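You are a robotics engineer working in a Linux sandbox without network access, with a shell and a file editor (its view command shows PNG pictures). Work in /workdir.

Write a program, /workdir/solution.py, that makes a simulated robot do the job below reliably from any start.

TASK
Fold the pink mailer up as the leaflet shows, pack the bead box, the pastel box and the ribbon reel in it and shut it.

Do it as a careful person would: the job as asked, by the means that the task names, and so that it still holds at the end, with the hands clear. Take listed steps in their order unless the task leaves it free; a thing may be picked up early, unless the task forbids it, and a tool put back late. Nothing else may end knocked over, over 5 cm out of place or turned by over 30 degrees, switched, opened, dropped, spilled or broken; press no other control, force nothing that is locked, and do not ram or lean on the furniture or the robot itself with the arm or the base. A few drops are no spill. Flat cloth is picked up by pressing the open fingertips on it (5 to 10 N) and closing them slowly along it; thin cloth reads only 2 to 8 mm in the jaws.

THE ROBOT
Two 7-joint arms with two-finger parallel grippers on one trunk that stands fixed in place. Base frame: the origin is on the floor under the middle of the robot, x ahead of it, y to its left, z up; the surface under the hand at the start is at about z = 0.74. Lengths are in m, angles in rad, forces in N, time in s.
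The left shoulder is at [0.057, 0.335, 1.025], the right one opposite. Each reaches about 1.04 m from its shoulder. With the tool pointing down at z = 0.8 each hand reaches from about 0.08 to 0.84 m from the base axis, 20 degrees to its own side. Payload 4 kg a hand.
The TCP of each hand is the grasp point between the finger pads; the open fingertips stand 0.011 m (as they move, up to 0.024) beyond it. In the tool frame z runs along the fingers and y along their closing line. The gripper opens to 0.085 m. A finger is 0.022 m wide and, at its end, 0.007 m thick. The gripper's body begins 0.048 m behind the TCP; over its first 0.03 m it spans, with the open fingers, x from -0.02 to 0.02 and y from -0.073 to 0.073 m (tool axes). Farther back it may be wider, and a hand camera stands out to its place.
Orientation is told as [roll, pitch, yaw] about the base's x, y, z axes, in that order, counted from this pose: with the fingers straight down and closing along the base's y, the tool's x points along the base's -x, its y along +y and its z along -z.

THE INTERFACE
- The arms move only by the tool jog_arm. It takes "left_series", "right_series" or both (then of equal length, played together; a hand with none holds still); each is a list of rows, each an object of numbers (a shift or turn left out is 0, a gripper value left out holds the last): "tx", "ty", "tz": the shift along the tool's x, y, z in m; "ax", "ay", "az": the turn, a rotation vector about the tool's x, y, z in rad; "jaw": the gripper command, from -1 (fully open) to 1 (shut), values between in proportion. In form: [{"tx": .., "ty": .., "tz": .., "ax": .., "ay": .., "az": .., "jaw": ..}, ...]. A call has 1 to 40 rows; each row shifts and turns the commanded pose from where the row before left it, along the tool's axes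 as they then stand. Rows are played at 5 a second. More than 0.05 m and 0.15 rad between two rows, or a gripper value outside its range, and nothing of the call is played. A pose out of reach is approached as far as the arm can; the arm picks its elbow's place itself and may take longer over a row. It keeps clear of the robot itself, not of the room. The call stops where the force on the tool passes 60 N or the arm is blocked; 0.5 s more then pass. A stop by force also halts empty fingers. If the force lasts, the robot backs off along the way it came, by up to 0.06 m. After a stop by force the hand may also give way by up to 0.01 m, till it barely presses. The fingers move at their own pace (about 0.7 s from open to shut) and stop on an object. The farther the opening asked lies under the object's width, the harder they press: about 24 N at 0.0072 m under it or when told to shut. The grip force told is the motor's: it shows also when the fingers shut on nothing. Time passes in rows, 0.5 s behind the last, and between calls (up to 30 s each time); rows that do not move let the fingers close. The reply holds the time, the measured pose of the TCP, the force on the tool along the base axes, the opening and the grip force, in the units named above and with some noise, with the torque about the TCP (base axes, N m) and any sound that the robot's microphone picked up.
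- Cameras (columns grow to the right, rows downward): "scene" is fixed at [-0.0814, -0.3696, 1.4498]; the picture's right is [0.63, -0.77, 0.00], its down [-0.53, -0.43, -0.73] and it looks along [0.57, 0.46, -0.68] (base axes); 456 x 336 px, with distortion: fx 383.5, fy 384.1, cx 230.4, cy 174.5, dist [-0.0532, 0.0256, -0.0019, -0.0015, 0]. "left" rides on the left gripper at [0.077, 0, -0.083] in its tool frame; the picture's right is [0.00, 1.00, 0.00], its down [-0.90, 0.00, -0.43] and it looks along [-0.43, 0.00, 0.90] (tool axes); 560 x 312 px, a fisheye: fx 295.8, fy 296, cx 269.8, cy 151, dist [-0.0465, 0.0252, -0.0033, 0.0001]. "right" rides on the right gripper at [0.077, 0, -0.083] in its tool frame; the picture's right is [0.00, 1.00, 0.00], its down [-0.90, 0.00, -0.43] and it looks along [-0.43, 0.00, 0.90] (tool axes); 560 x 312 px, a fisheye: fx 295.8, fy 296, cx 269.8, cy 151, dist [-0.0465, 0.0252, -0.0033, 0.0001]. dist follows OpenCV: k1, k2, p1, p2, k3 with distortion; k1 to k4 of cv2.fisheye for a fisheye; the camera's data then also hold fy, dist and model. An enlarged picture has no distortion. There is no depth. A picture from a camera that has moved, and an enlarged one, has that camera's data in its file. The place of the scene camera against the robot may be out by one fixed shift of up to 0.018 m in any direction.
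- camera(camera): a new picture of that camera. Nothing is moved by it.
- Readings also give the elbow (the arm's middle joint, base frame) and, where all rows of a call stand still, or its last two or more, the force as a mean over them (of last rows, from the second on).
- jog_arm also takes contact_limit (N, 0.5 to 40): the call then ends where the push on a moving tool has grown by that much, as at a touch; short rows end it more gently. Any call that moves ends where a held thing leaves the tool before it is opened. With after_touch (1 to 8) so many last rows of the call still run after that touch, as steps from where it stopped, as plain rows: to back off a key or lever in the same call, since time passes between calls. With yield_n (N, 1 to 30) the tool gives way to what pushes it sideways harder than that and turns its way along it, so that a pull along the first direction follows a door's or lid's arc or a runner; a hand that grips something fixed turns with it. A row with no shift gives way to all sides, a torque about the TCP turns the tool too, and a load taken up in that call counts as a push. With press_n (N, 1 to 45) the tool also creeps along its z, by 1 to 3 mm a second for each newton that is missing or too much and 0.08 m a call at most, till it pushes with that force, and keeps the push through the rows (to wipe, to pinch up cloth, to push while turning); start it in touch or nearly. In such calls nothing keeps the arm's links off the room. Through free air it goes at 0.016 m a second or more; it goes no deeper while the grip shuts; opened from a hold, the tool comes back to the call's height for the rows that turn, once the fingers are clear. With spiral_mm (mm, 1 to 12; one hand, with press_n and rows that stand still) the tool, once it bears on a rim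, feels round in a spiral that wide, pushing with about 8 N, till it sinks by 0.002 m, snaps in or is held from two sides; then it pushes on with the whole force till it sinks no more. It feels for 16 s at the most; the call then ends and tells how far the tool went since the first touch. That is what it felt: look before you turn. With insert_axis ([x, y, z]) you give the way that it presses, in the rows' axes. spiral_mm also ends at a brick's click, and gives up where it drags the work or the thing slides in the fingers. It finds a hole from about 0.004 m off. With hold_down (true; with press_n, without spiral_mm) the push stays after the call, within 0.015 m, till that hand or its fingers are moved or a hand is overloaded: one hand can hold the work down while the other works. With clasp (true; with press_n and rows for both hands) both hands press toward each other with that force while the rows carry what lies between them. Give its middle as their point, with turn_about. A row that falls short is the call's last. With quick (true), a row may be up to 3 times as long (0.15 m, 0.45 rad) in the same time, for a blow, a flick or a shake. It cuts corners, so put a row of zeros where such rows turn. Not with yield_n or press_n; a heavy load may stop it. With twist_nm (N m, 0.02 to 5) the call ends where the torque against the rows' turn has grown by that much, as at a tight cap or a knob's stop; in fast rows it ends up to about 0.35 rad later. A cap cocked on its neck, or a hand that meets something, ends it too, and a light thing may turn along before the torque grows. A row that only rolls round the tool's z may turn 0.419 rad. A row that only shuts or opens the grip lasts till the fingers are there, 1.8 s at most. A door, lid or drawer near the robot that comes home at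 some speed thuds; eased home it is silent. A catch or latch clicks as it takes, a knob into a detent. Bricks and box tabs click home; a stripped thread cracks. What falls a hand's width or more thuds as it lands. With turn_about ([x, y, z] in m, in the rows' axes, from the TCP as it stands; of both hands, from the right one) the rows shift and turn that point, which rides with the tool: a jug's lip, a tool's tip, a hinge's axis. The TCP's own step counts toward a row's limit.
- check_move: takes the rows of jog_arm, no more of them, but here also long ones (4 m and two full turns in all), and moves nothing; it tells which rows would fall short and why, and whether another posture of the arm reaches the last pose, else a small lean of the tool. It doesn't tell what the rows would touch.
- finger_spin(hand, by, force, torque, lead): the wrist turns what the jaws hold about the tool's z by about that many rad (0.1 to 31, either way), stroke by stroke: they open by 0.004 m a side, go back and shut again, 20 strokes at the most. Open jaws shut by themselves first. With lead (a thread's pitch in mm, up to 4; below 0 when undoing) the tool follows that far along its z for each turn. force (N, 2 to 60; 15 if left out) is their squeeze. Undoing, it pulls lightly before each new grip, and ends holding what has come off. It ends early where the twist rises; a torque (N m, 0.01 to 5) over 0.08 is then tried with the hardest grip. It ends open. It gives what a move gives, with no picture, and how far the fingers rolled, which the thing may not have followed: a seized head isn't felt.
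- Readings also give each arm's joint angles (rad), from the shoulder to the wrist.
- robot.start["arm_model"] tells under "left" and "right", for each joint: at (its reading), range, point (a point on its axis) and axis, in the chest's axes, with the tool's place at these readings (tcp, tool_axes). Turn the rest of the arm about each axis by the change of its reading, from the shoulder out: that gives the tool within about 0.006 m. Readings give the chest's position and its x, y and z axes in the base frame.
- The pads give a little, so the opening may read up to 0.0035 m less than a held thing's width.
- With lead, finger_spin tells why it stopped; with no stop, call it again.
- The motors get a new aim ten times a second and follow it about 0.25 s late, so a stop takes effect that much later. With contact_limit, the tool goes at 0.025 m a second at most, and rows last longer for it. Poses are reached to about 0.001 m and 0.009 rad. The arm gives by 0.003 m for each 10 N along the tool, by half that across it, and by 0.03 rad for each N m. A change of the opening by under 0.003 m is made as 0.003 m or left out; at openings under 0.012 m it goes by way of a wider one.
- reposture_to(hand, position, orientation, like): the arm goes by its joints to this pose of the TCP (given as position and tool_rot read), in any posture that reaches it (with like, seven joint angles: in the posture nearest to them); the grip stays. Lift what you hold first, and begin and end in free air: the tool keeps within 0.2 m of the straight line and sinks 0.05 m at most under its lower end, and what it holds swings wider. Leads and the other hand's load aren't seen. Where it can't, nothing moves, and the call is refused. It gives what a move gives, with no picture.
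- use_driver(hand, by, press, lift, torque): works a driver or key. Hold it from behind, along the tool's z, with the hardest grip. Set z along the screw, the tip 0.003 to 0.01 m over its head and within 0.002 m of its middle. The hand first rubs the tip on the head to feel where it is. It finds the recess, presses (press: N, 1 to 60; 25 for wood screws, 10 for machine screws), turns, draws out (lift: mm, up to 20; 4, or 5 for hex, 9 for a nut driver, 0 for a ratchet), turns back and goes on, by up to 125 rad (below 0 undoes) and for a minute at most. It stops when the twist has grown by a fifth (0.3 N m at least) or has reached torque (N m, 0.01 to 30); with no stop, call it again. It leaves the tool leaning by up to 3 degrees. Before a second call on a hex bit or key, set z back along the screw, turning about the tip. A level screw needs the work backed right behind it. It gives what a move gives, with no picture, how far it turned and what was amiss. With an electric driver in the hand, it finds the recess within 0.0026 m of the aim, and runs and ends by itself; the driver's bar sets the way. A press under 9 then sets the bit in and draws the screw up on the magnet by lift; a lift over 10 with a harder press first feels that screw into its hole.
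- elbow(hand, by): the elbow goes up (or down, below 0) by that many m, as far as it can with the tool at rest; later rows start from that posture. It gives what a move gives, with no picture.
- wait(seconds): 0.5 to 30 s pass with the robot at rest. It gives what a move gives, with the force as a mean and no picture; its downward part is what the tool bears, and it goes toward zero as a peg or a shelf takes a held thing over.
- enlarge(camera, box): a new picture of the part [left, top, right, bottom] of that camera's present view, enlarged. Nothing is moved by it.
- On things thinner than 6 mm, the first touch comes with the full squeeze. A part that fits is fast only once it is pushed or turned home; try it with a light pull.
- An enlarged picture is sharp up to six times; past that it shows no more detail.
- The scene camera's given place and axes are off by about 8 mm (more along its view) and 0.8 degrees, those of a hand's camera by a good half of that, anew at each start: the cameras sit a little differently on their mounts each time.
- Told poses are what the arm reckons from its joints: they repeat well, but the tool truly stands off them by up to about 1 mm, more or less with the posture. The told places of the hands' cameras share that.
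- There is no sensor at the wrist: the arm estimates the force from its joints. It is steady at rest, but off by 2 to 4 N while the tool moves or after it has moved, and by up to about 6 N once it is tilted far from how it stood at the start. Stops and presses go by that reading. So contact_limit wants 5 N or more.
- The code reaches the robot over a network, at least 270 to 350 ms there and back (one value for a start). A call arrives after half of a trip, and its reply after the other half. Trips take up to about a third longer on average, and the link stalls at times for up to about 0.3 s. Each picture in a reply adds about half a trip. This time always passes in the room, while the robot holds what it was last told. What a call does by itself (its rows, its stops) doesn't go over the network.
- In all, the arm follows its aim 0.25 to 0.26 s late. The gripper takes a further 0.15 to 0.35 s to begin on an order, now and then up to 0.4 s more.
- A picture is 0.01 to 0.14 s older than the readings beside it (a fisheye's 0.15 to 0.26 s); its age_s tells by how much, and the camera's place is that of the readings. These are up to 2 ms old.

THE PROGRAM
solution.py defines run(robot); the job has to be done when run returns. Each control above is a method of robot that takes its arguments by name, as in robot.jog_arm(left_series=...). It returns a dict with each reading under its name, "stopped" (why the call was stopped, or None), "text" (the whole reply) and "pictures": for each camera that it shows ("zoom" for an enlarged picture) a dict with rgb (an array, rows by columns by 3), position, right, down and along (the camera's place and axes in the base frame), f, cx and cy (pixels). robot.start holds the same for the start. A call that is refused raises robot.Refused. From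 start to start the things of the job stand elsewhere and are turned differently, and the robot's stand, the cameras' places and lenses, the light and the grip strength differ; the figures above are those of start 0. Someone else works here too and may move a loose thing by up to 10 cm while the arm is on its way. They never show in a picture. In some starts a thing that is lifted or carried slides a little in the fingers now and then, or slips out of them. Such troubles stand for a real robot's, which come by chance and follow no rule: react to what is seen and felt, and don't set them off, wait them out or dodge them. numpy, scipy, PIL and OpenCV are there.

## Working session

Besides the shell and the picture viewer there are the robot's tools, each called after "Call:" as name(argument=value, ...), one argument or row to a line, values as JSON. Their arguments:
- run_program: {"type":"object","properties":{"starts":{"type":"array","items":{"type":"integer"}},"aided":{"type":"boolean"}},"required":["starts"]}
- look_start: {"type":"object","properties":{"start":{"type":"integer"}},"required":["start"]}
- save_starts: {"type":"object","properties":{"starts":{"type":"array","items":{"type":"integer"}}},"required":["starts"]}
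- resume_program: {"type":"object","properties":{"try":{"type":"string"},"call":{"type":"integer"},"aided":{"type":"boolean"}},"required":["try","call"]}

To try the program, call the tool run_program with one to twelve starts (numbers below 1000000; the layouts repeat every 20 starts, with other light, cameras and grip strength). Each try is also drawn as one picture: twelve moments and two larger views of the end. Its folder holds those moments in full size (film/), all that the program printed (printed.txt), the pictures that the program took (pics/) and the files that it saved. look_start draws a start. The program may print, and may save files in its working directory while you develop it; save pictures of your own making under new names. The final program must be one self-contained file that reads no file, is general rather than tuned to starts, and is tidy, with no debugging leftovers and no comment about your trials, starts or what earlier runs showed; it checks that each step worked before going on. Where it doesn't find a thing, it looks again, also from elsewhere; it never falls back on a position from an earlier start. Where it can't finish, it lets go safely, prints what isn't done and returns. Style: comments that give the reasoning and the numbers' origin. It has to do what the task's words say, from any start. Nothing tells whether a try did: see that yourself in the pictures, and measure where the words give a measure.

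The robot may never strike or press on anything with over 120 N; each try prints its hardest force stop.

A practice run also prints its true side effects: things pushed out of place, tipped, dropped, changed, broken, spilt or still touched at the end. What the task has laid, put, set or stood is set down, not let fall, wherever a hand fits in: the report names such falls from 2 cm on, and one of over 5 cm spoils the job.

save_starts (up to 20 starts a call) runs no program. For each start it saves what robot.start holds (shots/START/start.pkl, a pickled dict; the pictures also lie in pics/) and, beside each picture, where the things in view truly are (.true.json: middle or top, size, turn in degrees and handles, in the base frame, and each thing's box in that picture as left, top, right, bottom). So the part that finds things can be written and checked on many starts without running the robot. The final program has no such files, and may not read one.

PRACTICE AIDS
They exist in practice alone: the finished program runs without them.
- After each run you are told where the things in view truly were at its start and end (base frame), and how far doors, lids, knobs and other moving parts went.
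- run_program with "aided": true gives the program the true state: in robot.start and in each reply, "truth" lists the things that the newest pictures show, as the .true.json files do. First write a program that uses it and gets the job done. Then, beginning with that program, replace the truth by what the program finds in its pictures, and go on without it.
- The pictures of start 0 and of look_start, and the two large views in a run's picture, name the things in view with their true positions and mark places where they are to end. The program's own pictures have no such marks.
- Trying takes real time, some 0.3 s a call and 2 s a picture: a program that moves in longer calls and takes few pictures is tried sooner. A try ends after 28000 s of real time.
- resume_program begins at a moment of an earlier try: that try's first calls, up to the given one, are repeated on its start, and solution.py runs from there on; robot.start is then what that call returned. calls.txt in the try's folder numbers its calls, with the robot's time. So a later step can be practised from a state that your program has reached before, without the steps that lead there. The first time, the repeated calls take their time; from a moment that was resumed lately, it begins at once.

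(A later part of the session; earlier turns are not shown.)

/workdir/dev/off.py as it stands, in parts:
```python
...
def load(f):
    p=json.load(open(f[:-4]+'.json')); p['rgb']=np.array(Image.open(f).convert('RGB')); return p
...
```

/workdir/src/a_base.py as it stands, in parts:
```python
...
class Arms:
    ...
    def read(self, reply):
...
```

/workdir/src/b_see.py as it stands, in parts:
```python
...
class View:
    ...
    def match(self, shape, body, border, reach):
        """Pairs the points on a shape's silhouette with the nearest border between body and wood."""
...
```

Call:
run_program(
  starts=[449,445,426,450],
  aided=true,
)

```text
start 449: the program ran to its end; ended at 812 s after 376 calls; force stops 0; side effects: none; picture: runs/055_start449/film.png
truly, at the start (base frame, m): pink mailer middle [0.453, 0.08, 0.741], turned 27.0 degrees; bead box middle [0.272, -0.222, 0.749], turned 44.0 degrees; pink mailer inside top [0.451, 0.083, 0.743], turned 27.0 degrees; pastel box middle [0.59, 0.286, 0.748], turned 124.0 degrees; ribbon reel middle [0.504, -0.208, 0.749], turned -17.0 degrees; pink mailer right back ear middle [0.515, 0.212, 0.741], turned to 0.0 degrees (shut 90.0, open 0.0); pink mailer right outer wall middle [0.564, 0.137, 0.741], turned to -0.0 degrees (shut 90.0, open 0.0); pink mailer right wall top middle [0.595, 0.152, 0.741], turned to 0.0 degrees (shut 90.0, open 0.0); pink mailer back wall middle [0.411, 0.16, 0.741], turned to -0.0 degrees (shut 90.0, open 0.0); pink mailer right lid wing middle [0.464, 0.288, 0.741], turned to 0.0 degrees (shut 90.0, open 0.0); pink mailer right inner wall middle [0.625, 0.168, 0.741], turned to 0.0 degrees (shut 90.0, open 0.0); pink mailer lid middle [0.371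, 0.239, 0.741], turned to -0.0 degrees (shut 90.0, open 0.0); pink mailer right front ear middle [0.597, 0.053, 0.741], turned to -0.0 degrees (shut 90.0, open 0.0); pink mailer front wall middle [0.494, -0.001, 0.741], turned to 0.0 degrees (shut 90.0, open 0.0); pink mailer tuck flap middle [0.332, 0.315, 0.741], turned to -0.0 degrees (shut 90.0, open 0.0); pink mailer left back ear middle [0.309, 0.106, 0.741], turned to 0.0 degrees (shut 90.0, open 0.0)
truly, at the end (base frame, m): pink mailer right wall top middle [0.461, -0.086, 0.804], turned to 91.5 degrees (shut 90.0, open 0.0); pink mailer left wall top middle [0.463, 0.094, 0.804], turned to 92.8 degrees (shut 90.0, open 0.0); pink mailer right outer wall middle [0.46, -0.089, 0.773], turned to 89.6 degrees (shut 90.0, open 0.0); pink mailer left outer wall middle [0.463, 0.098, 0.773], turned to 89.6 degrees (shut 90.0, open 0.0); pink mailer left front ear middle [0.43, 0.095, 0.772], turned to 89.5 degrees (shut 90.0, open 0.0); pink mailer right lid wing middle [0.461, -0.075, 0.779], turned to 96.4 degrees (shut 90.0, open 0.0); pink mailer right inner wall middle [0.461, -0.082, 0.773], turned to 87.9 degrees (shut 90.0, open 0.0); pink mailer left inner wall middle [0.463, 0.09, 0.773], turned to 86.5 degrees (shut 90.0, open 0.0); pink mailer lid middle [0.462, 0.004, 0.803], turned to 90.7 degrees (shut 90.0, open 0.0); pink mailer tuck flap middle [0.405, 0.005, 0.773], turned to 88.9 degrees (shut 90.0, open 0.0); pink mailer front wall middle [0.402, 0.005, 0.773], turned to 89.2 degrees (shut 90.0, open 0.0); pink mailer back wall middle [0.52, 0.003, 0.773], turned to 91.1 degrees (shut 90.0, open 0.0); owl wing middle [0.488, -0.515, 0.745], turned -76.0 degrees; owl beak middle [0.596,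 -0.531, 0.745], turned -55.0 degrees; mailer leaflet middle [0.775, 0.017, 0.873], turned -88.0 degrees; owl belly middle [0.448, -0.615, 0.745], turned -114.0 degrees
truly, parts that move: pink mailer right back ear turns from 90 (shut) to 0 (open) degrees: 0 at the start, -34.1 to 158.5 on the way, 89.5 at the end; pink mailer right outer wall turns from 90 (shut) to 0 (open) degrees: -0 at the start, -0.1 to 90.4 on the way, 89.6 at the end; pink mailer right wall top turns from 90 (shut) to 0 (open) degrees: 0 at the start, 0 to 98.1 on the way, 91.5 at the end; pink mailer back wall turns from 90 (shut) to 0 (open) degrees: -0 at the start, -0 to 149.8 on the way, 91.1 at the end; pink mailer right lid wing turns from 90 (shut) to 0 (open) degrees: 0 at the start, 0 to 163.6 on the way, 96.4 at the end; pink mailer right inner wall turns from 90 (shut) to 0 (open) degrees: 0 at the start, 0 to 109.2 on the way, 87.9 at the end; pink mailer lid turns from 90 (shut) to 0 (open) degrees: -0 at the start, -3.6 to 90.7 on the way, 90.7 at the end; pink mailer right front ear turns from 90 (shut) to 0 (open) degrees: -0 at the start, -6.1 to 163.1 on the way, 89.5 at the end
The mailer is folded, packed and shut.

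start 445: the program ran to its end; ended at 864 s after 403 calls; force stops 0; side effects: none; picture: runs/055_start445/film.png
truly, at the start (base frame, m): pink mailer middle [0.408, -0.083, 0.741], turned -93.0 degrees; bead box middle [0.591, -0.332, 0.749], turned -98.0 degrees; pink mailer inside top [0.412, -0.083, 0.743], turned -93.0 degrees; pastel box middle [0.553, 0.197, 0.748], turned -132.0 degrees; ribbon reel middle [0.49, -0.357, 0.749], turned 153.0 degrees; pink mailer left outer wall middle [0.415, 0.042, 0.741], turned to -0.0 degrees (shut 90.0, open 0.0); pink mailer left front ear middle [0.325, 0.039, 0.741], turned to -0.0 degrees (shut 90.0, open 0.0); pink mailer left wall top middle [0.417, 0.077, 0.741], turned to 0.0 degrees (shut 90.0, open 0.0); pink mailer left inner wall middle [0.419, 0.111, 0.741], turned to 0.0 degrees (shut 90.0, open 0.0); pink mailer front wall middle [0.317, -0.077, 0.741], turned to 0.0 degrees (shut 90.0, open 0.0); pink mailer left back ear middle [0.503, 0.028, 0.741], turned to 0.0 degrees (shut 90.0, open 0.0); pink mailer back wall middle [0.498, -0.088, 0.741], turned to -0.0 degrees (shut 90.0, open 0.0); pink mailer left lid wing middle [0.594, 0.012, 0.741], turned to 0.0 degrees (shut 90.0, open 0.0); pink mailer right front ear middle [0.312, -0.193, 0.741], turned to -0.0 degrees (shut 90.0, open 0.0); owl wing middle [0.538, -0.615, 0.745], turned -76.0 degrees; pink mailer right outer wall middle [0.4, -0.207, 0.741], turned to -0.0 degrees (shut 90.0, open 0.0)
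truly, at the end (base frame, m): pink mailer right wall top middle [0.471, -0.093, 0.805], turned to 80.4 degrees (shut 90.0, open 0.0); pink mailer left wall top middle [0.466, 0.087, 0.804], turned to 92.5 degrees (shut 90.0, open 0.0); pink mailer right outer wall middle [0.471, -0.096, 0.773], turned to 89.6 degrees (shut 90.0, open 0.0); pink mailer left outer wall middle [0.466, 0.091, 0.773], turned to 89.6 degrees (shut 90.0, open 0.0); pink mailer left front ear middle [0.433, 0.086, 0.772], turned to 89.5 degrees (shut 90.0, open 0.0); pink mailer right inner wall middle [0.471, -0.089, 0.775], turned to 98.8 degrees (shut 90.0, open 0.0); pink mailer right lid wing middle [0.471, -0.083, 0.779], turned to 93.9 degrees (shut 90.0, open 0.0); pink mailer left lid wing middle [0.467, 0.077, 0.779], turned to 95.6 degrees (shut 90.0, open 0.0); pink mailer left inner wall middle [0.466, 0.084, 0.773], turned to 86.9 degrees (shut 90.0, open 0.0); pink mailer lid middle [0.469, -0.003, 0.803], turned to 90.8 degrees (shut 90.0, open 0.0); pink mailer tuck flap middle [0.412, -0.004, 0.773], turned to 88.8 degrees (shut 90.0, open 0.0); pink mailer front wall middle [0.409, -0.004, 0.773], turned to 89.2 degrees (shut 90.0, open 0.0); pink mailer back wall middle [0.527, -0.001, 0.773], turned to 91.2 degrees (shut 90.0, open 0.0); teal t-shirt middle [0.484, 0.561, 0.763], its own corners (two of the hem, then the upper outer ends) [[0.403, 0.519, 0.742], [0.486, 0.481, 0.755], [0.56, 0.491, 0.751], [0.423, 0.65, 0.741]], the middle of its top edge [0.595, 0.558, 0.754], 24% lying open; mailer leaflet middle [0.831, -0.065, 0.873], turned -89.0 degrees; owl wing middle [0.538, -0.615, 0.745], turned -76.0 degrees
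truly, parts that move: pink mailer left outer wall turns from 90 (shut) to 0 (open) degrees: -0 at the start, -0 to 90.4 on the way, 89.6 at the end; pink mailer left front ear turns from 90 (shut) to 0 (open) degrees: -0 at the start, -8.7 to 163.4 on the way, 89.5 at the end; pink mailer left wall top turns from 90 (shut) to 0 (open) degrees: 0 at the start, 0 to 99.6 on the way, 92.5 at the end; pink mailer left inner wall turns from 90 (shut) to 0 (open) degrees: 0 at the start, 0 to 109.9 on the way, 86.9 at the end; pink mailer front wall turns from 90 (shut) to 0 (open) degrees: 0 at the start, 0 to 139.1 on the way, 89.2 at the end; pink mailer left back ear turns from 90 (shut) to 0 (open) degrees: 0 at the start, -27.8 to 159 on the way, 89.5 at the end; pink mailer back wall turns from 90 (shut) to 0 (open) degrees: -0 at the start, -0 to 148.2 on the way, 91.2 at the end; pink mailer left lid wing turns from 90 (shut) to 0 (open) degrees: 0 at the start, 0 to 162.7 on the way, 95.6 at the end
The mailer is folded, packed and shut.

start 426: the program ran to its end; ended at 939 s after 430 calls; force stops 0; side effects: none; picture: runs/055_start426/film.png
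truly, at the start (base frame, m): pink mailer middle [0.312, -0.087, 0.741], turned -97.0 degrees; bead box middle [0.577, -0.339, 0.749], turned -51.0 degrees; pink mailer inside top [0.316, -0.087, 0.743], turned -97.0 degrees; pastel box middle [0.614, 0.185, 0.748], turned 133.0 degrees; ribbon reel middle [0.435, -0.324, 0.749], turned -86.0 degrees; pink mailer left lid wing middle [0.504, -0.005, 0.741], turned to 0.0 degrees (shut 90.0, open 0.0); pink mailer right lid wing middle [0.477, -0.214, 0.741], turned to 0.0 degrees (shut 90.0, open 0.0); pink mailer left back ear middle [0.415, 0.017, 0.741], turned to 0.0 degrees (shut 90.0, open 0.0); pink mailer right back ear middle [0.386, -0.213, 0.741], turned to 0.0 degrees (shut 90.0, open 0.0); pink mailer left inner wall middle [0.337, 0.106, 0.741], turned to 0.0 degrees (shut 90.0, open 0.0); pink mailer left wall top middle [0.332, 0.072, 0.741], turned to 0.0 degrees (shut 90.0, open 0.0); pink mailer lid middle [0.49, -0.109, 0.741], turned to -0.0 degrees (shut 90.0, open 0.0); pink mailer left outer wall middle [0.328, 0.037, 0.741], turned to -0.0 degrees (shut 90.0, open 0.0); pink mailer tuck flap middle [0.574, -0.12, 0.741], turned to -0.0 degrees (shut 90.0, open 0.0); owl wing middle [0.488, -0.615, 0.745], turned -76.0 degrees; pink mailer back wall middle [0.402, -0.098, 0.741], turned to -0.0 degrees (shut 90.0, open 0.0)
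truly, at the end (base frame, m): pink mailer right wall top middle [0.465, -0.094, 0.805], turned to 83.8 degrees (shut 90.0, open 0.0); pink mailer left wall top middle [0.468, 0.087, 0.804], turned to 92.7 degrees (shut 90.0, open 0.0); pink mailer right outer wall middle [0.465, -0.097, 0.773], turned to 89.6 degrees (shut 90.0, open 0.0); pink mailer left outer wall middle [0.468, 0.09, 0.773], turned to 89.6 degrees (shut 90.0, open 0.0); pink mailer left front ear middle [0.434, 0.087, 0.772], turned to 89.5 degrees (shut 90.0, open 0.0); pink mailer right inner wall middle [0.465, -0.09, 0.774], turned to 95.5 degrees (shut 90.0, open 0.0); pink mailer right lid wing middle [0.465, -0.083, 0.78], turned to 96.1 degrees (shut 90.0, open 0.0); pink mailer left lid wing middle [0.468, 0.077, 0.78], turned to 94.8 degrees (shut 90.0, open 0.0); pink mailer left inner wall middle [0.467, 0.083, 0.773], turned to 86.6 degrees (shut 90.0, open 0.0); pink mailer lid middle [0.467, -0.003, 0.803], turned to 90.5 degrees (shut 90.0, open 0.0); pink mailer tuck flap middle [0.41, -0.003, 0.773], turned to 89.1 degrees (shut 90.0, open 0.0); pink mailer front wall middle [0.407, -0.003, 0.773], turned to 89.3 degrees (shut 90.0, open 0.0); pink mailer back wall middle [0.525, -0.004, 0.773], turned to 91.1 degrees (shut 90.0, open 0.0); mailer leaflet middle [0.776, -0.094, 0.873], turned -88.0 degrees; teal t-shirt middle [0.434, 0.561, 0.763], its own corners (two of the hem, then the upper outer ends) [[0.353, 0.519, 0.742], [0.436, 0.481, 0.755], [0.51, 0.491, 0.751], [0.373, 0.65, 0.741]], the middle of its top edge [0.545, 0.558, 0.754], 24% lying open; owl wing middle [0.488, -0.615, 0.745], turned -76.0 degrees
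truly, parts that move: pink mailer left lid wing turns from 90 (shut) to 0 (open) degrees: 0 at the start, 0 to 161.3 on the way, 94.8 at the end; pink mailer right lid wing turns from 90 (shut) to 0 (open) degrees: 0 at the start, 0 to 163.1 on the way, 96.1 at the end; pink mailer left back ear turns from 90 (shut) to 0 (open) degrees: 0 at the start, -30.7 to 156.3 on the way, 89.5 at the end; pink mailer right back ear turns from 90 (shut) to 0 (open) degrees: 0 at the start, -30.7 to 158 on the way, 89.5 at the end; pink mailer left inner wall turns from 90 (shut) to 0 (open) degrees: 0 at the start, 0 to 110.3 on the way, 86.6 at the end; pink mailer left wall top turns from 90 (shut) to 0 (open) degrees: 0 at the start, 0 to 99.6 on the way, 92.7 at the end; pink mailer lid turns from 90 (shut) to 0 (open) degrees: -0 at the start, -3.5 to 90.5 on the way, 90.5 at the end; pink mailer left outer wall turns from 90 (shut) to 0 (open) degrees: -0 at the start, -0 to 90.4 on the way, 89.6 at the end
The mailer is folded, packed and shut.

start 450: the program ran to its end; ended at 862 s after 398 calls; force stops 0; side effects: none; picture: runs/055_start450/film.png
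truly, at the start (base frame, m): pink mailer middle [0.412, 0.012, 0.741], turned -141.0 degrees; bead box middle [0.519, -0.35, 0.749], turned -100.0 degrees; pink mailer inside top [0.415, 0.008, 0.743], turned -141.0 degrees; pastel box middle [0.454, 0.259, 0.748], turned 110.0 degrees; ribbon reel middle [0.342, -0.234, 0.749], turned -81.0 degrees; pink mailer left front ear middle [0.446, 0.154, 0.741], turned to -0.0 degrees (shut 90.0, open 0.0); pink mailer left outer wall middle [0.509, 0.09, 0.741], turned to -0.0 degrees (shut 90.0, open 0.0); pink mailer left wall top middle [0.536, 0.112, 0.741], turned to 0.0 degrees (shut 90.0, open 0.0); pink mailer front wall middle [0.355, 0.081, 0.741], turned to 0.0 degrees (shut 90.0, open 0.0); pink mailer left inner wall middle [0.563, 0.134, 0.741], turned to 0.0 degrees (shut 90.0, open 0.0); pink mailer right lid wing middle [0.444, -0.195, 0.741], turned to 0.0 degrees (shut 90.0, open 0.0); pink mailer left back ear middle [0.559, 0.016, 0.741], turned to 0.0 degrees (shut 90.0, open 0.0); pink mailer tuck flap middle [0.579, -0.194, 0.741], turned to -0.0 degrees (shut 90.0, open 0.0); pink mailer back wall middle [0.469, -0.059, 0.741], turned to -0.0 degrees (shut 90.0, open 0.0); pink mailer lid middle [0.525, -0.128, 0.741], turned to -0.0 degrees (shut 90.0, open 0.0); pink mailer right back ear middle [0.378, -0.131, 0.741], turned to 0.0 degrees (shut 90.0, open 0.0)
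truly, at the end (base frame, m): pink mailer right wall top middle [0.453, -0.068, 0.804], turned to 91.7 degrees (shut 90.0, open 0.0); pink mailer left wall top middle [0.451, 0.113, 0.804], turned to 92.4 degrees (shut 90.0, open 0.0); pink mailer right outer wall middle [0.453, -0.071, 0.773], turned to 89.6 degrees (shut 90.0, open 0.0); pink mailer left outer wall middle [0.451, 0.116, 0.773], turned to 89.6 degrees (shut 90.0, open 0.0); pink mailer left front ear middle [0.418, 0.112, 0.772], turned to 89.5 degrees (shut 90.0, open 0.0); pink mailer right inner wall middle [0.453, -0.064, 0.773], turned to 87.6 degrees (shut 90.0, open 0.0); pink mailer right lid wing middle [0.453, -0.057, 0.779], turned to 96.9 degrees (shut 90.0, open 0.0); pink mailer left inner wall middle [0.451, 0.109, 0.773], turned to 86.9 degrees (shut 90.0, open 0.0); pink mailer left lid wing middle [0.452, 0.102, 0.779], turned to 95.7 degrees (shut 90.0, open 0.0); pink mailer lid middle [0.452, 0.022, 0.802], turned to 91.1 degrees (shut 90.0, open 0.0); pink mailer front wall middle [0.393, 0.022, 0.773], turned to 89.2 degrees (shut 90.0, open 0.0); pink mailer tuck flap middle [0.396, 0.022, 0.772], turned to 88.5 degrees (shut 90.0, open 0.0); pink mailer back wall middle [0.51, 0.023, 0.773], turned to 91.1 degrees (shut 90.0, open 0.0); mailer leaflet middle [0.757, 0.014, 0.873], turned -85.0 degrees; teal t-shirt middle [0.434, 0.611, 0.763], its own corners (two of the hem, then the upper outer ends) [[0.353, 0.569, 0.742], [0.436, 0.531, 0.755], [0.51, 0.541, 0.751], [0.373, 0.7, 0.741]], the middle of its top edge [0.545, 0.608, 0.754], 24% lying open; owl wing middle [0.488, -0.565, 0.745], turned -76.0 degrees
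truly, parts that move: pink mailer left front ear turns from 90 (shut) to 0 (open) degrees: -0 at the start, -6.4 to 164.6 on the way, 89.5 at the end; pink mailer left outer wall turns from 90 (shut) to 0 (open) degrees: -0 at the start, -0 to 90.4 on the way, 89.6 at the end; pink mailer left wall top turns from 90 (shut) to 0 (open) degrees: 0 at the start, 0 to 99.6 on the way, 92.4 at the end; pink mailer front wall turns from 90 (shut) to 0 (open) degrees: 0 at the start, 0 to 137.9 on the way, 89.2 at the end; pink mailer left inner wall turns from 90 (shut) to 0 (open) degrees: 0 at the start, 0 to 109.4 on the way, 86.9 at the end; pink mailer right lid wing turns from 90 (shut) to 0 (open) degrees: 0 at the start, 0 to 164.6 on the way, 96.9 at the end; pink mailer left back ear turns from 90 (shut) to 0 (open) degrees: 0 at the start, -36.3 to 158 on the way, 89.5 at the end; pink mailer tuck flap turns from 90 (shut) to 0 (open) degrees: -0 at the start, -0.4 to 108.3 on the way, 88.5 at the end
Trouble with packing the bead box: the right hand has lost its hold.
Trouble with packing the ribbon reel: the right hand has lost its hold.
The mailer is folded, packed and shut.
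```

```bash
cd /workdir; python3 dev/t23.py 055; for s in 445 426; do echo == $s; grep -E "shut gap|eased|pressed|#[0-9]+ 95|look" runs/055_start$s/notes.txt | cut -c1-260 | sed -n 5,22p; done; cat dev/lg.py
```

```text
055_start426  | r y85.2 z67.6 aimz 55.4 f3 top 72.9 | r y83.0 z65.5 aimz 55.4 f2 top 83.6 | l y84.6 z65.6 aimz 55.4 f3 top 92.9  | end 83.8 92.7
055_start445  | r y85.6 z67.7 aimz 55.4 f2 top 80.5 | l y83.7 z65.6 aimz 55.4 f4 top 92.9  | end 80.4 92.5
055_start449  | r y84.6 z65.9 aimz 55.4 f-0 top 92.2 | l y85.2 z66.1 aimz 55.4 f2 top 92.9  | end 91.5 92.8
055_start450  | r y84.2 z66.0 aimz 55.9 f1 top 92.4 | l y85.1 z66.6 aimz 55.9 f3 top 92.9  | end 91.7 92.4
== 445
#79 look [452.3 -10.3  -0.2] misfit 0.001 t=None fL -0,-0,0 fR 1,1,-1 | M 450,-11,0 y0 t0 | BW84 FW82 LBE-12 RBE-12 || F84 B85 LBE-13 RBE-12
#93 look [452.7 -10.7  -0.2] misfit 0.000 t=None fL -0,-0,1 fR 0,1,0 | M 450,-11,0 y0 t0 | BW84 FW82 LBE-12 RBE-12 || F84 B85 LBE-13 RBE-12
#107 look [454.3 -10.1  -0. ] misfit 0.000 t=None fL -0,-0,1 fR -1,1,-2 | M 453,-10,0 y0 t0 | BW79 FW83 LBE82 LFE84 RBE-12 || F85 B80 LFE81 LBE86 RBE-13
#109 look [454.2 -10.1  -0. ] misfit 0.000 t=None fL -1,0,-0 fR 1,-0,-3 | M 453,-10,0 y0 t0 | BW79 FW83 LBE82 LFE84 RBE-12 || F84 B80 LFE81 LBE88 RBE-12
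#123 look [456.3  -9.    0.4] misfit 0.000 t=None fL -1,1,1 fR 0,1,-2 | M 455,-9,0 y0 t0 | BW80 FW83 LBE81 LFE84 RBE79 RFE85 || F85 B80 LFE85 LBE88 RFE83 RBE85
#136 95 t=348.7 fL -1,2,2 fR 0,-0,3 | M 457,-8,1 y1 t0 | BW82 LBE81 LFE84 RIW22 RWT73
#145 shut gap 17.1 t=362.2 fL -1,-3,4 fR 1,4,-4 | M 458,-12,4 y0 t2 | BW84 LBE81 LFE84 RWT82
#149 eased t=372.7 fL -1,1,2 fR 1,0,-1 | M 457,-8,1 y0 t0 | BW84 LBE81 LFE84 RBE82 RFE85 RIW57 ROW51 RWT53
#150 pressed t=374.6 fL -1,1,1 fR 0,2,1 | M 457,-8,1 y0 t0 | BW84 LBE81 LFE84 RBE84 RFE85 RIW67 ROW52 RWT51
#154 look [458.5  -8.    0.8] misfit 0.002 t=None fL -2,0,0 fR 0,-1,-1 | M 457,-8,0 y0 t0 | BW84 FW83 LBE81 LFE84 RBE82 RFE85 RIW56 ROW51 RWT51 || F84 B84 LFE85 LBE90 RFE83 RBE85 RO50 RT54 RI56
#162 95 t=406.8 fL -1,2,2 fR 0,-1,-1 | M 459,-7,1 y1 t0 | BW82 LBE81 LFE84 RIW56 ROW82 RWT51
#171 shut gap 9.3 t=420.9 fL -1,-2,4 fR 0,5,-4 | M 459,-9,3 y1 t1 | BW83 LBE81 LFE84 RIW110 RWT70
#175 eased t=430.0 fL -1,1,2 fR -0,1,-0 | M 459,-8,1 y1 t0 | BW83 LBE81 LFE84 RIW102 RWT77
#176 pressed t=432.1 fL -0,1,2 fR -1,1,2 | M 459,-7,1 y1 t0 | BW83 LBE81 LFE84 RIW99 RWT80
#180 look [460.   -7.4   1.2] misfit 0.000 t=None fL -0,1,0 fR -0,1,-1 | M 458,-7,0 y1 t0 | BW88 LBE81 LFE84 RIW99 RWT80 || LFE85 LBE91
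#182 look [461.7  -7.6   1.2] misfit 0.000 t=None fL -1,0,1 fR 1,-1,-0 | M 458,-7,0 y1 t0 | BW88 LBE81 LFE84 RIW99 RWT80 || LFE85 LBE91
#192 95 t=469.6 fL -1,2,4 fR -1,-2,0 | M 460,-8,0 y1 t0 | BW88 LIW12 LWT81 RIW99 RWT80
#201 shut gap 18.8 t=484.4 fL 1,-3,-3 fR -1,3,5 | M 461,-4,6 y2 t3 | BW88 LIW81 LWT85 RIW99 RWT80
== 426
#78 look [451.8  -9.6   0.3] misfit 0.002 t=None fL -1,0,-0 fR -1,-1,-1 | M 451,-9,0 y0 t0 | BW83 FW81 LBE-13 RBE-13 || F83 B84 LBE-14 RBE-13
#92 look [453.2 -10.4   0.1] misfit 0.003 t=None fL -1,0,-0 fR -2,-1,-1 | M 453,-9,0 y0 t0 | BW80 FW81 LBE80 RBE-13 || F84 B79 LFE80 LBE86 RBE-14
#94 look [454.1  -8.8   0.2] misfit 0.002 t=None fL -1,-0,-2 fR -0,-2,0 | M 453,-9,0 y0 t0 | BW80 FW81 LBE80 RBE-13 || F83 B80 LFE79 LBE87 RBE-14
#108 look [454.5  -8.7   0.3] misfit 0.003 t=None fL 0,-1,0 fR -0,-1,-0 | M 454,-9,0 y0 t0 | BW80 FW82 LBE80 RBE82 RFE84 || F83 B80 LFE81 LBE87 RFE84 RBE87
#124 look [455.1  -8.8   0.4] misfit 0.002 t=None fL 0,-1,-1 fR -2,-1,-2 | M 454,-9,0 y0 t0 | BW80 FW82 LBE80 RBE82 RFE84 || F83 B80 LFE81 LBE87 RFE84 RBE89
#137 95 t=350.6 fL -1,2,-1 fR -1,-2,2 | M 456,-9,0 y1 t0 | BW83 LBE80 RIW22 RWT72
#146 shut gap 19.5 t=365.4 fL -1,0,6 fR -0,1,-5 | M 456,-13,6 y0 t3 | BW86 LBE80 LOW3 RIW78
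#150 eased t=375.5 fL -1,0,1 fR -0,-0,-2 | M 455,-9,1 y0 t0 | BW86 LBE80 RBE83 RFE84 RIW51 ROW51 RWT58
#151 pressed t=377.6 fL -1,0,1 fR -1,0,2 | M 455,-9,0 y0 t0 | BW86 LBE80 RBE85 RFE84 RIW62 ROW52 RWT56
#155 look [456.6  -8.9   0.6] misfit 0.002 t=None fL -0,-1,0 fR -1,-0,0 | M 456,-9,0 y0 t0 | BW85 FW82 LBE80 RBE83 RFE84 RIW50 ROW51 RWT56 || F83 B86 LFE81 LBE87 RFE84 RBE88 RO53 RT54 RI54
#163 95 t=409.8 fL -1,2,-1 fR -0,-1,-1 | M 457,-7,1 y1 t0 | BW82 LBE80 RIW50 ROW83 RWT56
#172 shut gap 14.9 t=423.3 fL -2,-2,3 fR 0,2,-4 | M 457,-11,3 y0 t2 | BW83 LBE80 RIW96 RWT75
#176 eased t=433.1 fL -1,1,3 fR -1,-2,-0 | M 457,-8,1 y1 t0 | BW83 LBE80 RIW100 RWT73
#177 pressed t=435.2 fL -2,1,3 fR -1,-1,3 | M 457,-8,0 y1 t0 | BW83 LBE80 RIW100 RWT73
#181 look [456.9  -7.6   0.7] misfit 0.001 t=None fL 1,0,-1 fR -2,-2,0 | M 457,-8,0 y1 t0 | BW83 LBE80 RIW100 RWT73 || F89 B83 LFE81 LBE87 RFE80 RBE88
#189 95 t=467.5 fL -1,1,1 fR -1,-3,0 | M 457,-7,1 y1 t0 | BW82 LBE80 RIW59 ROW84 RWT54
#198 shut gap 9.2 t=484.2 fL -4,2,3 fR -0,-2,-4 | M 457,-8,2 y1 t1 | BW83 LBE80 RIW110 RWT71
#202 eased t=493.8 fL -2,1,-1 fR -1,-2,0 | M 457,-8,1 y1 t0 | BW84 LBE80 RIW101 RWT78
import sys,re
run,hand,a,b=sys.argv[1],sys.argv[2],int(sys.argv[3]),int(sys.argv[4])
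L=open(f'/workdir/runs/{run}/log.txt').read().split('\n')
for i,l in enumerate(L):
    m=re.match(r'(\d+) t=',l)
    if m and a<=int(m.group(1))<=b:
        parts=l.split(' | ')
        p=parts[0] if hand=='L' else parts[1]
        p=re.sub(r' q \[.*','',p); p=re.sub(r'^\d+ t=\S+ ','',p)
        print(m.group(1),re.sub(r'\s+',' ',p),'|',' '.join(parts[2:]),'|',L[i+1].strip()[:70])
```

```bash
cd /workdir; cat > dev/t38.py <<'E'
import glob,sys,re,pickle
rows=[]
for d in sorted(sum([glob.glob('runs/%s_*'%r) for r in sys.argv[1:]],[])):
    try: L=open(d+'/log.txt').read(); N=open(d+'/notes.txt').read().split('\n')
    except: continue
    bw=[int(x) for x in re.findall(r'\bBW(\d+)',L)]
    if not bw: continue
    g=lambda l,k:(re.search(r'\b%s(-?\d+)'%k,l) or [0,'90'])[1]
    i=[k for k,l in enumerate(N) if ' short ' in l]
    if not i: continue
    sh=N[i[-1]]; lk=[l for l in N[i[-1]:] if ' look ' in l][0]
    up=[l for l in N if ' upright ' in l]; n95=[l for l in N if re.match(r'#\d+ 95 ',l)]
    T=pickle.load(open(sorted(glob.glob(d+'/view*.pkl'))[-1],'rb'))[5]
    if not up: continue
    ears=[l for l in N[:N.index(up[0])] if ' look ' in l][-1]
    rows.append((max(bw),d[5:],'short',sh.split()[2],re.search(r'fL \S+',sh)[0],'rest',g(lk,'BW'),'seen',g(lk.split('||')[1],'B'),'ears',g(ears,'BW'),'up',g(up[0],'BW'),'at95',[g(l,'BW') for l in n95],'tops',T['pink mailer right wall top']['now'],T['pink mailer left wall top']['now'],'RBE',g(ears,'RBE'),'min',min(int(x) for x in re.findall(r'\bRBE(-?\d+)',L))))
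for r in sorted(rows): print(*r)
E
python3 dev/t38.py 045 047 049 050 055 | tr -d "'"
```

```text
148 045_start284 short 0.3 fL -1,0,11 rest 88 seen 89 ears 79 up 87 at95 [83, 82, 88, 88] tops 81.9 92.8 RBE 81 min -28
148 049_start324 short 0.7 fL -1,1,10 rest 87 seen 89 ears 79 up 87 at95 [83, 88] tops 86.0 84.4 RBE 83 min -28
148 055_start445 short 0.3 fL 0,1,14 rest 87 seen 89 ears 80 up 87 at95 [82, 82, 88, 88] tops 80.4 92.5 RBE 79 min -28
149 047_start308 short 1.0 fL 0,0,13 rest 88 seen 90 ears 80 up 87 at95 [83, 88] tops 84.2 87.5 RBE 81 min -30
149 047_start318 short 0.4 fL 2,-1,15 rest 88 seen 89 ears 79 up 87 at95 [83, 82, 88, 88] tops 84.6 85.8 RBE 80 min -30
149 047_start319 short 0.2 fL 2,0,13 rest 88 seen 89 ears 79 up 87 at95 [83, 88] tops 85.6 87.2 RBE 81 min -32
149 049_start323 short 0.4 fL 2,0,14 rest 88 seen 89 ears 80 up 87 at95 [84, 88] tops 86.0 90.1 RBE 87 min -31
149 049_start331 short 0.1 fL 0,0,11 rest 88 seen 90 ears 79 up 87 at95 [82, 88] tops 83.6 92.8 RBE 81 min -30
149 049_start336 short 0.5 fL -1,3,15 rest 88 seen 89 ears 78 up 88 at95 [82, 88] tops 81.7 83.0 RBE 80 min -31
149 050_start327 short 0.5 fL 0,-2,16 rest 88 seen 89 ears 80 up 87 at95 [83, 88] tops 85.8 87.8 RBE 81 min -30
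149 050_start338 short 0.4 fL 1,1,13 rest 88 seen 90 ears 78 up 88 at95 [83, 84, 88] tops 91.1 87.5 RBE 81 min -33
149 050_start351 short 0.6 fL 1,0,14 rest 88 seen 89 ears 80 up 89 at95 [83, 88, 88] tops 86.1 88.3 RBE 80 min -32
149 055_start426 short 0.2 fL 2,-1,14 rest 88 seen 89 ears 80 up 87 at95 [83, 82, 82, 88, 88] tops 83.8 92.7 RBE 82 min -31
150 045_start121 short 0.2 fL 0,0,12 rest 89 seen 90 ears 81 up 88 at95 [83, 88] tops 86.7 92.5 RBE 80 min -36
150 045_start200 short 0.6 fL -0,-0,11 rest 89 seen 90 ears 80 up 88 at95 [83, 86, 88] tops 86.2 92.6 RBE 81 min -34
150 045_start244 short 0.7 fL 1,0,12 rest 89 seen 90 ears 80 up 88 at95 [84, 88] tops 87.7 92.7 RBE 82 min -36
150 047_start301 short 0.7 fL -0,0,12 rest 88 seen 90 ears 80 up 88 at95 [82, 84, 88, 88] tops 85.3 92.8 RBE 80 min -33
150 047_start303 short 0.6 fL -1,2,15 rest 89 seen 90 ears 80 up 88 at95 [83, 88] tops 86.3 88.4 RBE 82 min -34
150 047_start305 short 1.0 fL 1,1,14 rest 88 seen 89 ears 80 up 87 at95 [83, 88] tops 87.2 85.3 RBE 83 min -34
150 047_start313 short 0.4 fL -0,0,14 rest 89 seen 90 ears 80 up 88 at95 [83, 83, 88, 88] tops 86.7 89.2 RBE 80 min -35
150 047_start315 short 0.2 fL -0,-1,13 rest 89 seen 90 ears 80 up 89 at95 [84, 88] tops 86.4 84.3 RBE 82 min -36
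150 049_start322 short 1.0 fL -0,1,14 rest 88 seen 90 ears 80 up 89 at95 [84, 88] tops 86.1 86.6 RBE 81 min -33
150 049_start326 short 0.7 fL -1,0,14 rest 89 seen 90 ears 80 up 88 at95 [84, 88] tops 85.9 87.1 RBE 84 min -36
150 049_start330 short -0.0 fL 1,-0,11 rest 89 seen 90 ears 81 up 88 at95 [83, 88, 88] tops 85.3 91.5 RBE 80 min -35
150 050_start334 short 0.8 fL -2,-0,12 rest 89 seen 90 ears 80 up 88 at95 [83, 84, 88, 88] tops 86.3 92.9 RBE 80 min -36
150 050_start344 short 0.7 fL 1,-1,13 rest 89 seen 90 ears 80 up 88 at95 [83, 88] tops 92.1 92.8 RBE 81 min -34
150 050_start349 short 0.5 fL 1,0,12 rest 89 seen 90 ears 80 up 88 at95 [84, 88] tops 88.8 92.7 RBE 82 min -35
150 055_start449 short 0.2 fL 2,0,14 rest 88 seen 90 ears 80 up 88 at95 [83, 88] tops 91.5 92.8 RBE 81 min -34
150 055_start450 short -0.0 fL 1,0,11 rest 89 seen 90 ears 80 up 88 at95 [84, 88] tops 91.7 92.4 RBE 84 min -36
151 045_start216 short 0.7 fL -0,0,12 rest 89 seen 91 ears 81 up 89 at95 [84, 85, 88, 88] tops 87.5 92.8 RBE 82 min -37
151 045_start229 short 0.0 fL 1,-1,12 rest 89 seen 90 ears 80 up 88 at95 [83, 88] tops 79.2 93.1 RBE 80 min -38
151 045_start250 short 0.1 fL 2,0,11 rest 89 seen 91 ears 81 up 90 at95 [85, 88, 88] tops 86.4 86.8 RBE 85 min -38
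151 045_start252 short 1.0 fL 1,1,14 rest 89 seen 90 ears 81 up 90 at95 [83, 88] tops 85.1 83.7 RBE 80 min -38
151 047_start306 short 0.5 fL -0,-1,15 rest 89 seen 90 ears 81 up 88 at95 [83, 84, 88, 88] tops 84.9 85.7 RBE 81 min -38
151 047_start307 short 1.4 fL -1,0,12 rest 90 seen 91 ears 80 up 89 at95 [84, 85, 88] tops 87.8 92.9 RBE 83 min -40
151 047_start314 short 0.1 fL 2,-1,13 rest 89 seen 91 ears 81 up 88 at95 [84, 88] tops 85.9 93.7 RBE 82 min -38
151 049_start329 short 0.2 fL -1,-1,12 rest 89 seen 90 ears 81 up 90 at95 [84, 88] tops 86.0 89.2 RBE 82 min -38
151 049_start335 short -0.4 fL -0,-2,9 rest 89 seen 90 ears 80 up 90 at95 [84, 84, 88] tops 82.5 92.8 RBE 81 min -38
151 049_start337 short 0.3 fL 0,-1,12 rest 90 seen 91 ears 81 up 89 at95 [85, 88] tops 88.2 86.9 RBE 84 min -40
151 050_start325 short 0.5 fL -1,2,12 rest 89 seen 91 ears 81 up 89 at95 [85, 88] tops 92.3 92.8 RBE 85 min -39
151 050_start328 short 0.9 fL 2,-2,14 rest 89 seen 90 ears 81 up 88 at95 [84, 88] tops 87.0 84.7 RBE 84 min -37
151 050_start333 short 0.6 fL 1,-1,13 rest 89 seen 91 ears 80 up 88 at95 [84, 84, 88] tops 87.5 94.0 RBE 81 min -38
151 050_start356 short 0.6 fL -1,2,14 rest 89 seen 90 ears 80 up 88 at95 [83, 88] tops 85.5 92.7 RBE 82 min -37
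152 045_start211 short 0.8 fL -2,-1,13 rest 90 seen 91 ears 81 up 90 at95 [85, 88] tops 87.0 87.3 RBE 82 min -42
152 045_start237 short -0.1 fL -1,-0,12 rest 90 seen 91 ears 82 up 89 at95 [85, 88] tops 85.2 83.6 RBE 84 min -42
152 045_start242 short 0.4 fL 2,-1,12 rest 90 seen 91 ears 81 up 90 at95 [86, 88] tops 87.3 92.8 RBE 84 min -43
152 047_start309 short 0.2 fL 0,-0,12 rest 90 seen 91 ears 82 up 90 at95 [84, 88] tops 84.9 88.8 RBE 81 min -43
152 049_start320 short 0.5 fL -0,-0,12 rest 90 seen 91 ears 81 up 90 at95 [84, 88] tops 88.4 87.8 RBE 82 min -42
152 049_start332 short 0.5 fL -0,-2,12 rest 90 seen 92 ears 81 up 90 at95 [86, 87, 88, 88] tops 84.0 84.7 RBE 84 min -44
152 050_start321 short 0.8 fL -1,-0,13 rest 90 seen 91 ears 81 up 89 at95 [84, 85, 85, 88, 88, 88] tops 87.5 92.8 RBE 82 min -42
153 050_start339 short 0.0 fL -3,1,10 rest 91 seen 92 ears 83 up 91 at95 [86, 88] tops 87.8 91.7 RBE 82 min -48
154 045_start267 short 0.9 fL -0,-0,13 rest 91 seen 92 ears 82 up 90 at95 [85, 88] tops 87.1 91.0 RBE 82 min -48
```

```bash
cd /workdir; python3 dev/lg.py 055_start445 R 171 180 | cut -c1-330; echo; python3 dev/lg.py 055_start426 R 198 208 | cut -c1-330; echo;  python3 dev/lg.py 055_start445 L 201 212 | cut -c1-330
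```

```text
171 R aim [451.7 -98.2 777.4 0.8 0. 0. 0. ] off [-0.1 -0.3 -1.5 -0.1 -0.3 0.2 9.3] f [ 0.1 5. -3.5] | M 459,-9,3 y1 t1 BW83 LBE81 LFE84 RIW110 RWT70 | 
172 R aim [451.7 -98.2 768.4 0.8 0. 0. 0. ] off [-0.1 0.8 4.1 0.1 0. -0.2 9.3] f [-0.8 3.1 9.1] | M 458,-8,0 y1 t0 BW83 LBE81 LFE84 RIW109 RWT71 | 
173 R aim [451.7 -98.2 759.4 0.8 0. 0. 0. ] off [ 0.3 0.9 12.7 0.1 -0.2 -0. 9.6] f [-5.2 0. 27.1] | M 458,-8,0 y1 t0 BW83 LBE81 LFE84 RIW105 RWT76 | 
174 R aim [451.7 -98.2 752.4 0.8 0. 0. 13. ] off [-0.2 0.1 -0.3 0.1 -0.1 -0.1 0.6] f [ 2.1 1.7 -0.2] | M 459,-8,1 y1 t0 BW83 LBE81 LFE84 RIW102 RWT77 | 
175 R aim [451.7 -92.7 817.4 0.8 0. 0. 0. ] off [ 0. 0.3 0.1 0.1 -0. -0. 0. ] f [-0.4 1. -0.1] | M 459,-8,1 y1 t0 BW83 LBE81 LFE84 RIW102 RWT77 | 
176 R aim [451.7 -92.7 795.4 0.8 0. 0. 0. ] off [ 0.5 0.1 12.3 0.1 -0. -0. 0. ] f [-0.8 0.6 1.7] | M 459,-7,1 y1 t0 BW83 LBE81 LFE84 RIW99 RWT80 | heard: click, click / stopped in row 6 (right hand): the force on the 
177 R aim [452.2 -92.6 867.7 0.9 0. 0. 0. ] off [-0.5 -0.2 0.3 0. -0.1 -0.1 0. ] f [ 1.1 -0.6 -2.2] | M 458,-7,1 y1 t0 BW83 LBE81 LFE84 RIW99 RWT80 | 
178 R aim [452. -92.7 867.8 0.9 -0. -0. 0. ] off [-0.4 -0. -0.6 -0. 0. 0. 0. ] f [-0.4 0.7 -1.4] | M 458,-7,0 y1 t0 BW88 LBE81 LFE84 RIW99 RWT80 | 
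179 R aim [ 428.5 -223. 910.4 -45. 0. -10. 0. ] off [-0.8 -0. 0. -0. -0. -0.1 0. ] f [-0.3 1. -0.7] | M 458,-7,0 y1 t0 BW88 LBE81 LFE84 RIW99 RWT80 | 
180 R aim [ 428.2 -223.1 910.5 -45. -0. -10. 0. ] off [-0.5 -0. 0. -0. -0. -0. 0. ] f [-0.3 1. -0.7] q 0 | M 458,-7,0 y1 t0 BW88 LBE81 LFE84 RIW99 RWT80 | taken

198 R aim [449.9 -97.6 777.4 0.7 0. 0. 0. ] off [ 0.6 -0.4 -2. 0. -0.2 0.5 9.2] f [-0.2 -2.5 -4.1] | M 457,-8,2 y1 t1 BW83 LBE80 RIW110 RWT71 | 
199 R aim [449.9 -97.6 768.4 0.7 0. 0. 0. ] off [ 0.8 0.1 4.2 0. -0. 0.2 9.2] f [-2.6 -4.2 9.6] | M 457,-7,0 y1 t0 BW83 LBE80 RIW109 RWT71 | 
200 R aim [449.9 -97.6 759.4 0.7 0. 0. 0. ] off [ 0.8 0.3 12.7 0.1 -0.2 0.3 9.6] f [-5.4 -5.5 27.1] | M 457,-7,1 y1 t0 BW83 LBE80 RIW106 RWT74 | 
201 R aim [449.9 -97.6 752.4 0.7 0. 0. 13. ] off [ 0.2 0.3 -0.1 0.1 0.1 0. 0.5] f [-1. -0.7 0.3] | M 457,-8,1 y1 t0 BW84 LBE80 RIW102 RWT78 | 
202 R aim [449.9 -92.1 817.4 0.7 0. 0. 0. ] off [-0.1 0.3 0.1 0.1 -0.2 -0.1 0. ] f [-1. -2.2 0.1] | M 457,-8,1 y1 t0 BW84 LBE80 RIW101 RWT78 | 
203 R aim [449.9 -92.1 795.4 0.7 0. 0. 0. ] off [-0.4 1.1 10.1 0.1 -0.2 -0.1 0. ] f [-1.1 -0.6 2.4] | M 457,-8,0 y1 t0 BW87 LBE80 RIW96 RWT84 | heard: click, click / stopped in row 6 (right hand): the force on the 
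204 R aim [449.5 -91.1 865.5 0.8 -0.2 -0.1 0. ] off [ 1. -1.2 -0.4 -0.1 0.2 0.1 0. ] f [-2.2 0.4 -1.7] | M 457,-8,1 y1 t0 BW87 LBE80 RIW96 RWT84 | 
205 R aim [449.9 -91.6 865.3 0.8 -0.2 -0.1 0. ] off [ 0.4 -0.2 -0.3 -0.1 0.2 0.1 0. ] f [-2. 0. -0.4] | M 457,-8,0 y1 t0 BW88 LBE80 RIW96 RWT84 | 
206 R aim [ 426.9 -222.6 910.4 -45. 0. -10. 0. ] off [-0.5 0.4 0.4 0. 0.4 0.2 0. ] f [-1.6 -0.3 -2.4] | M 457,-8,0 y1 t0 BW88 LBE80 RIW96 RWT84 | 
207 R aim [ 426.6 -222.4 910.6 -45. 0.2 -9.9 0. ] off [-0.3 0.2 0.3 0. 0.2 0.1 0. ] f [-1.6 -0.3 -2.4] q 0 | M 457,-8,0 y1 t0 BW88 LBE80 RIW96 RWT84 | taken
208 R aim [ 467.4 -32.8 1070.4 0. 0. 0. 0. ] off [ 0.6 0.6 -0.2 -0.1 0.2 0.3 0. ] f [-2.5 -0.9 -1.1] | M 457,-8,0 y1 t0 BW88 LBE80 RIW96 RWT84 | 

201 L aim [451.8 82.2 777.4 1.2 0. 0. 0. ] off [-0.1 -1.6 -1.1 -0. 0.1 0.4 18.8] f [ 1. -3.2 -2.8] | M 461,-4,6 y2 t3 BW88 LIW81 LWT85 RIW99 RWT80 | 
202 L aim [451.8 82.2 768.4 1.2 0. 0. 0. ] off [-0.2 -1.7 1.3 0.1 0.2 0.5 18.3] f [ 0.1 -2.4 4.8] | M 461,-5,2 y2 t1 BW88 LIW82 LWT85 RIW99 RWT80 | 
203 L aim [451.8 82.2 759.4 1.2 0. 0. 0. ] off [ 0.7 -2.4 7.8 -0. 0.3 0.6 18.3] f [-1. -0.2 16.4] | M 461,-6,0 y1 t0 BW88 LIW83 LWT84 RIW99 RWT80 | 
204 L aim [451.8 82.2 752.4 1.2 0. 0. 13. ] off [ 1.5 -3.8 11.8 -0.1 -0.2 0.6 4.7] f [-1.9 -2.3 23. ] | M 461,-8,0 y1 t0 BW88 LWT80 RIW99 RWT80 | 
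205 L aim [451.9 76.7 817.4 1.2 0. 0. 0. ] off [ 0.1 -0.6 0.9 0.3 -0.1 0.1 0. ] f [ 0.4 0. -0.4] | M 461,-8,1 y1 t0 BW88 LBE84 LFE84 LIW53 LOW42 LWT60 RIW99 RWT80 | 
206 L aim [451.9 76.7 795.4 1.2 0. 0. 0. ] off [-0. 0.1 12.7 0.3 -0. -0. 0. ] f [-0.6 0.4 3.7] | M 460,-8,0 y1 t0 BW88 LBE84 LFE85 LIW62 LOW40 LWT61 RIW99 RWT80 | stopped in row 6 (left hand): the force on the tool changed by as much
207 L aim [451.9 76.8 868.1 1.5 0. 0. 0. ] off [ 0. -0. -0.3 -0.1 -0. 0.1 0. ] f [ 1.1 -0.7 -0.9] | M 460,-8,1 y1 t0 BW88 LBE84 LFE84 LIW52 LOW40 LWT58 RIW99 RWT80 | 
208 L aim [451.9 76.8 868. 1.5 -0. 0. 0. ] off [-0. 0. -0.2 -0. 0.1 -0. 0. ] f [ 0.7 -0.4 -0.4] | M 460,-8,0 y1 t0 BW88 LBE84 LFE84 LIW52 LOW41 LWT58 RIW99 RWT80 | 
209 L aim [431.7 207.4 910.4 45. 0. 10. 0. ] off [ 0.4 -0.5 0.8 -0.5 0. -0.2 0. ] f [-0.5 -0.4 0.7] | M 460,-8,0 y1 t0 BW88 LBE84 LFE84 LIW52 LOW41 LWT58 RIW99 RWT80 | 
210 L aim [431.9 207.2 910.8 44.8 0. 9.9 0. ] off [ 0.3 -0.3 0.5 -0.3 0. -0.1 0. ] f [-0.5 -0.4 0.7] q 0 | M 460,-8,0 y1 t0 BW88 LBE84 LFE84 LIW52 LOW41 LWT58 RIW99 RWT80 | taken
211 L aim [431.9 207.2 910.8 44.8 0. 9.9 0. ] off [ 0.5 -0.1 0.2 -0.4 0.1 -0.2 0. ] f [0.5 1.2 0.9] | M 460,-8,0 y1 t0 BW88 LBE84 LFE84 LIW52 LOW41 LWT58 RIW99 RWT80 | 
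212 L aim [431.9 207.2 910.8 44.8 0. 9.9 0. ] off [ 0.7 -0.2 0.1 -0.4 0.1 -0.2 0. ] f [0.2 0.8 1. ] | M 460,-8,0 y1 t0 BW88 LBE84 LFE84 LIW52 LOW41 LWT58 RIW99 RWT80 | 
```

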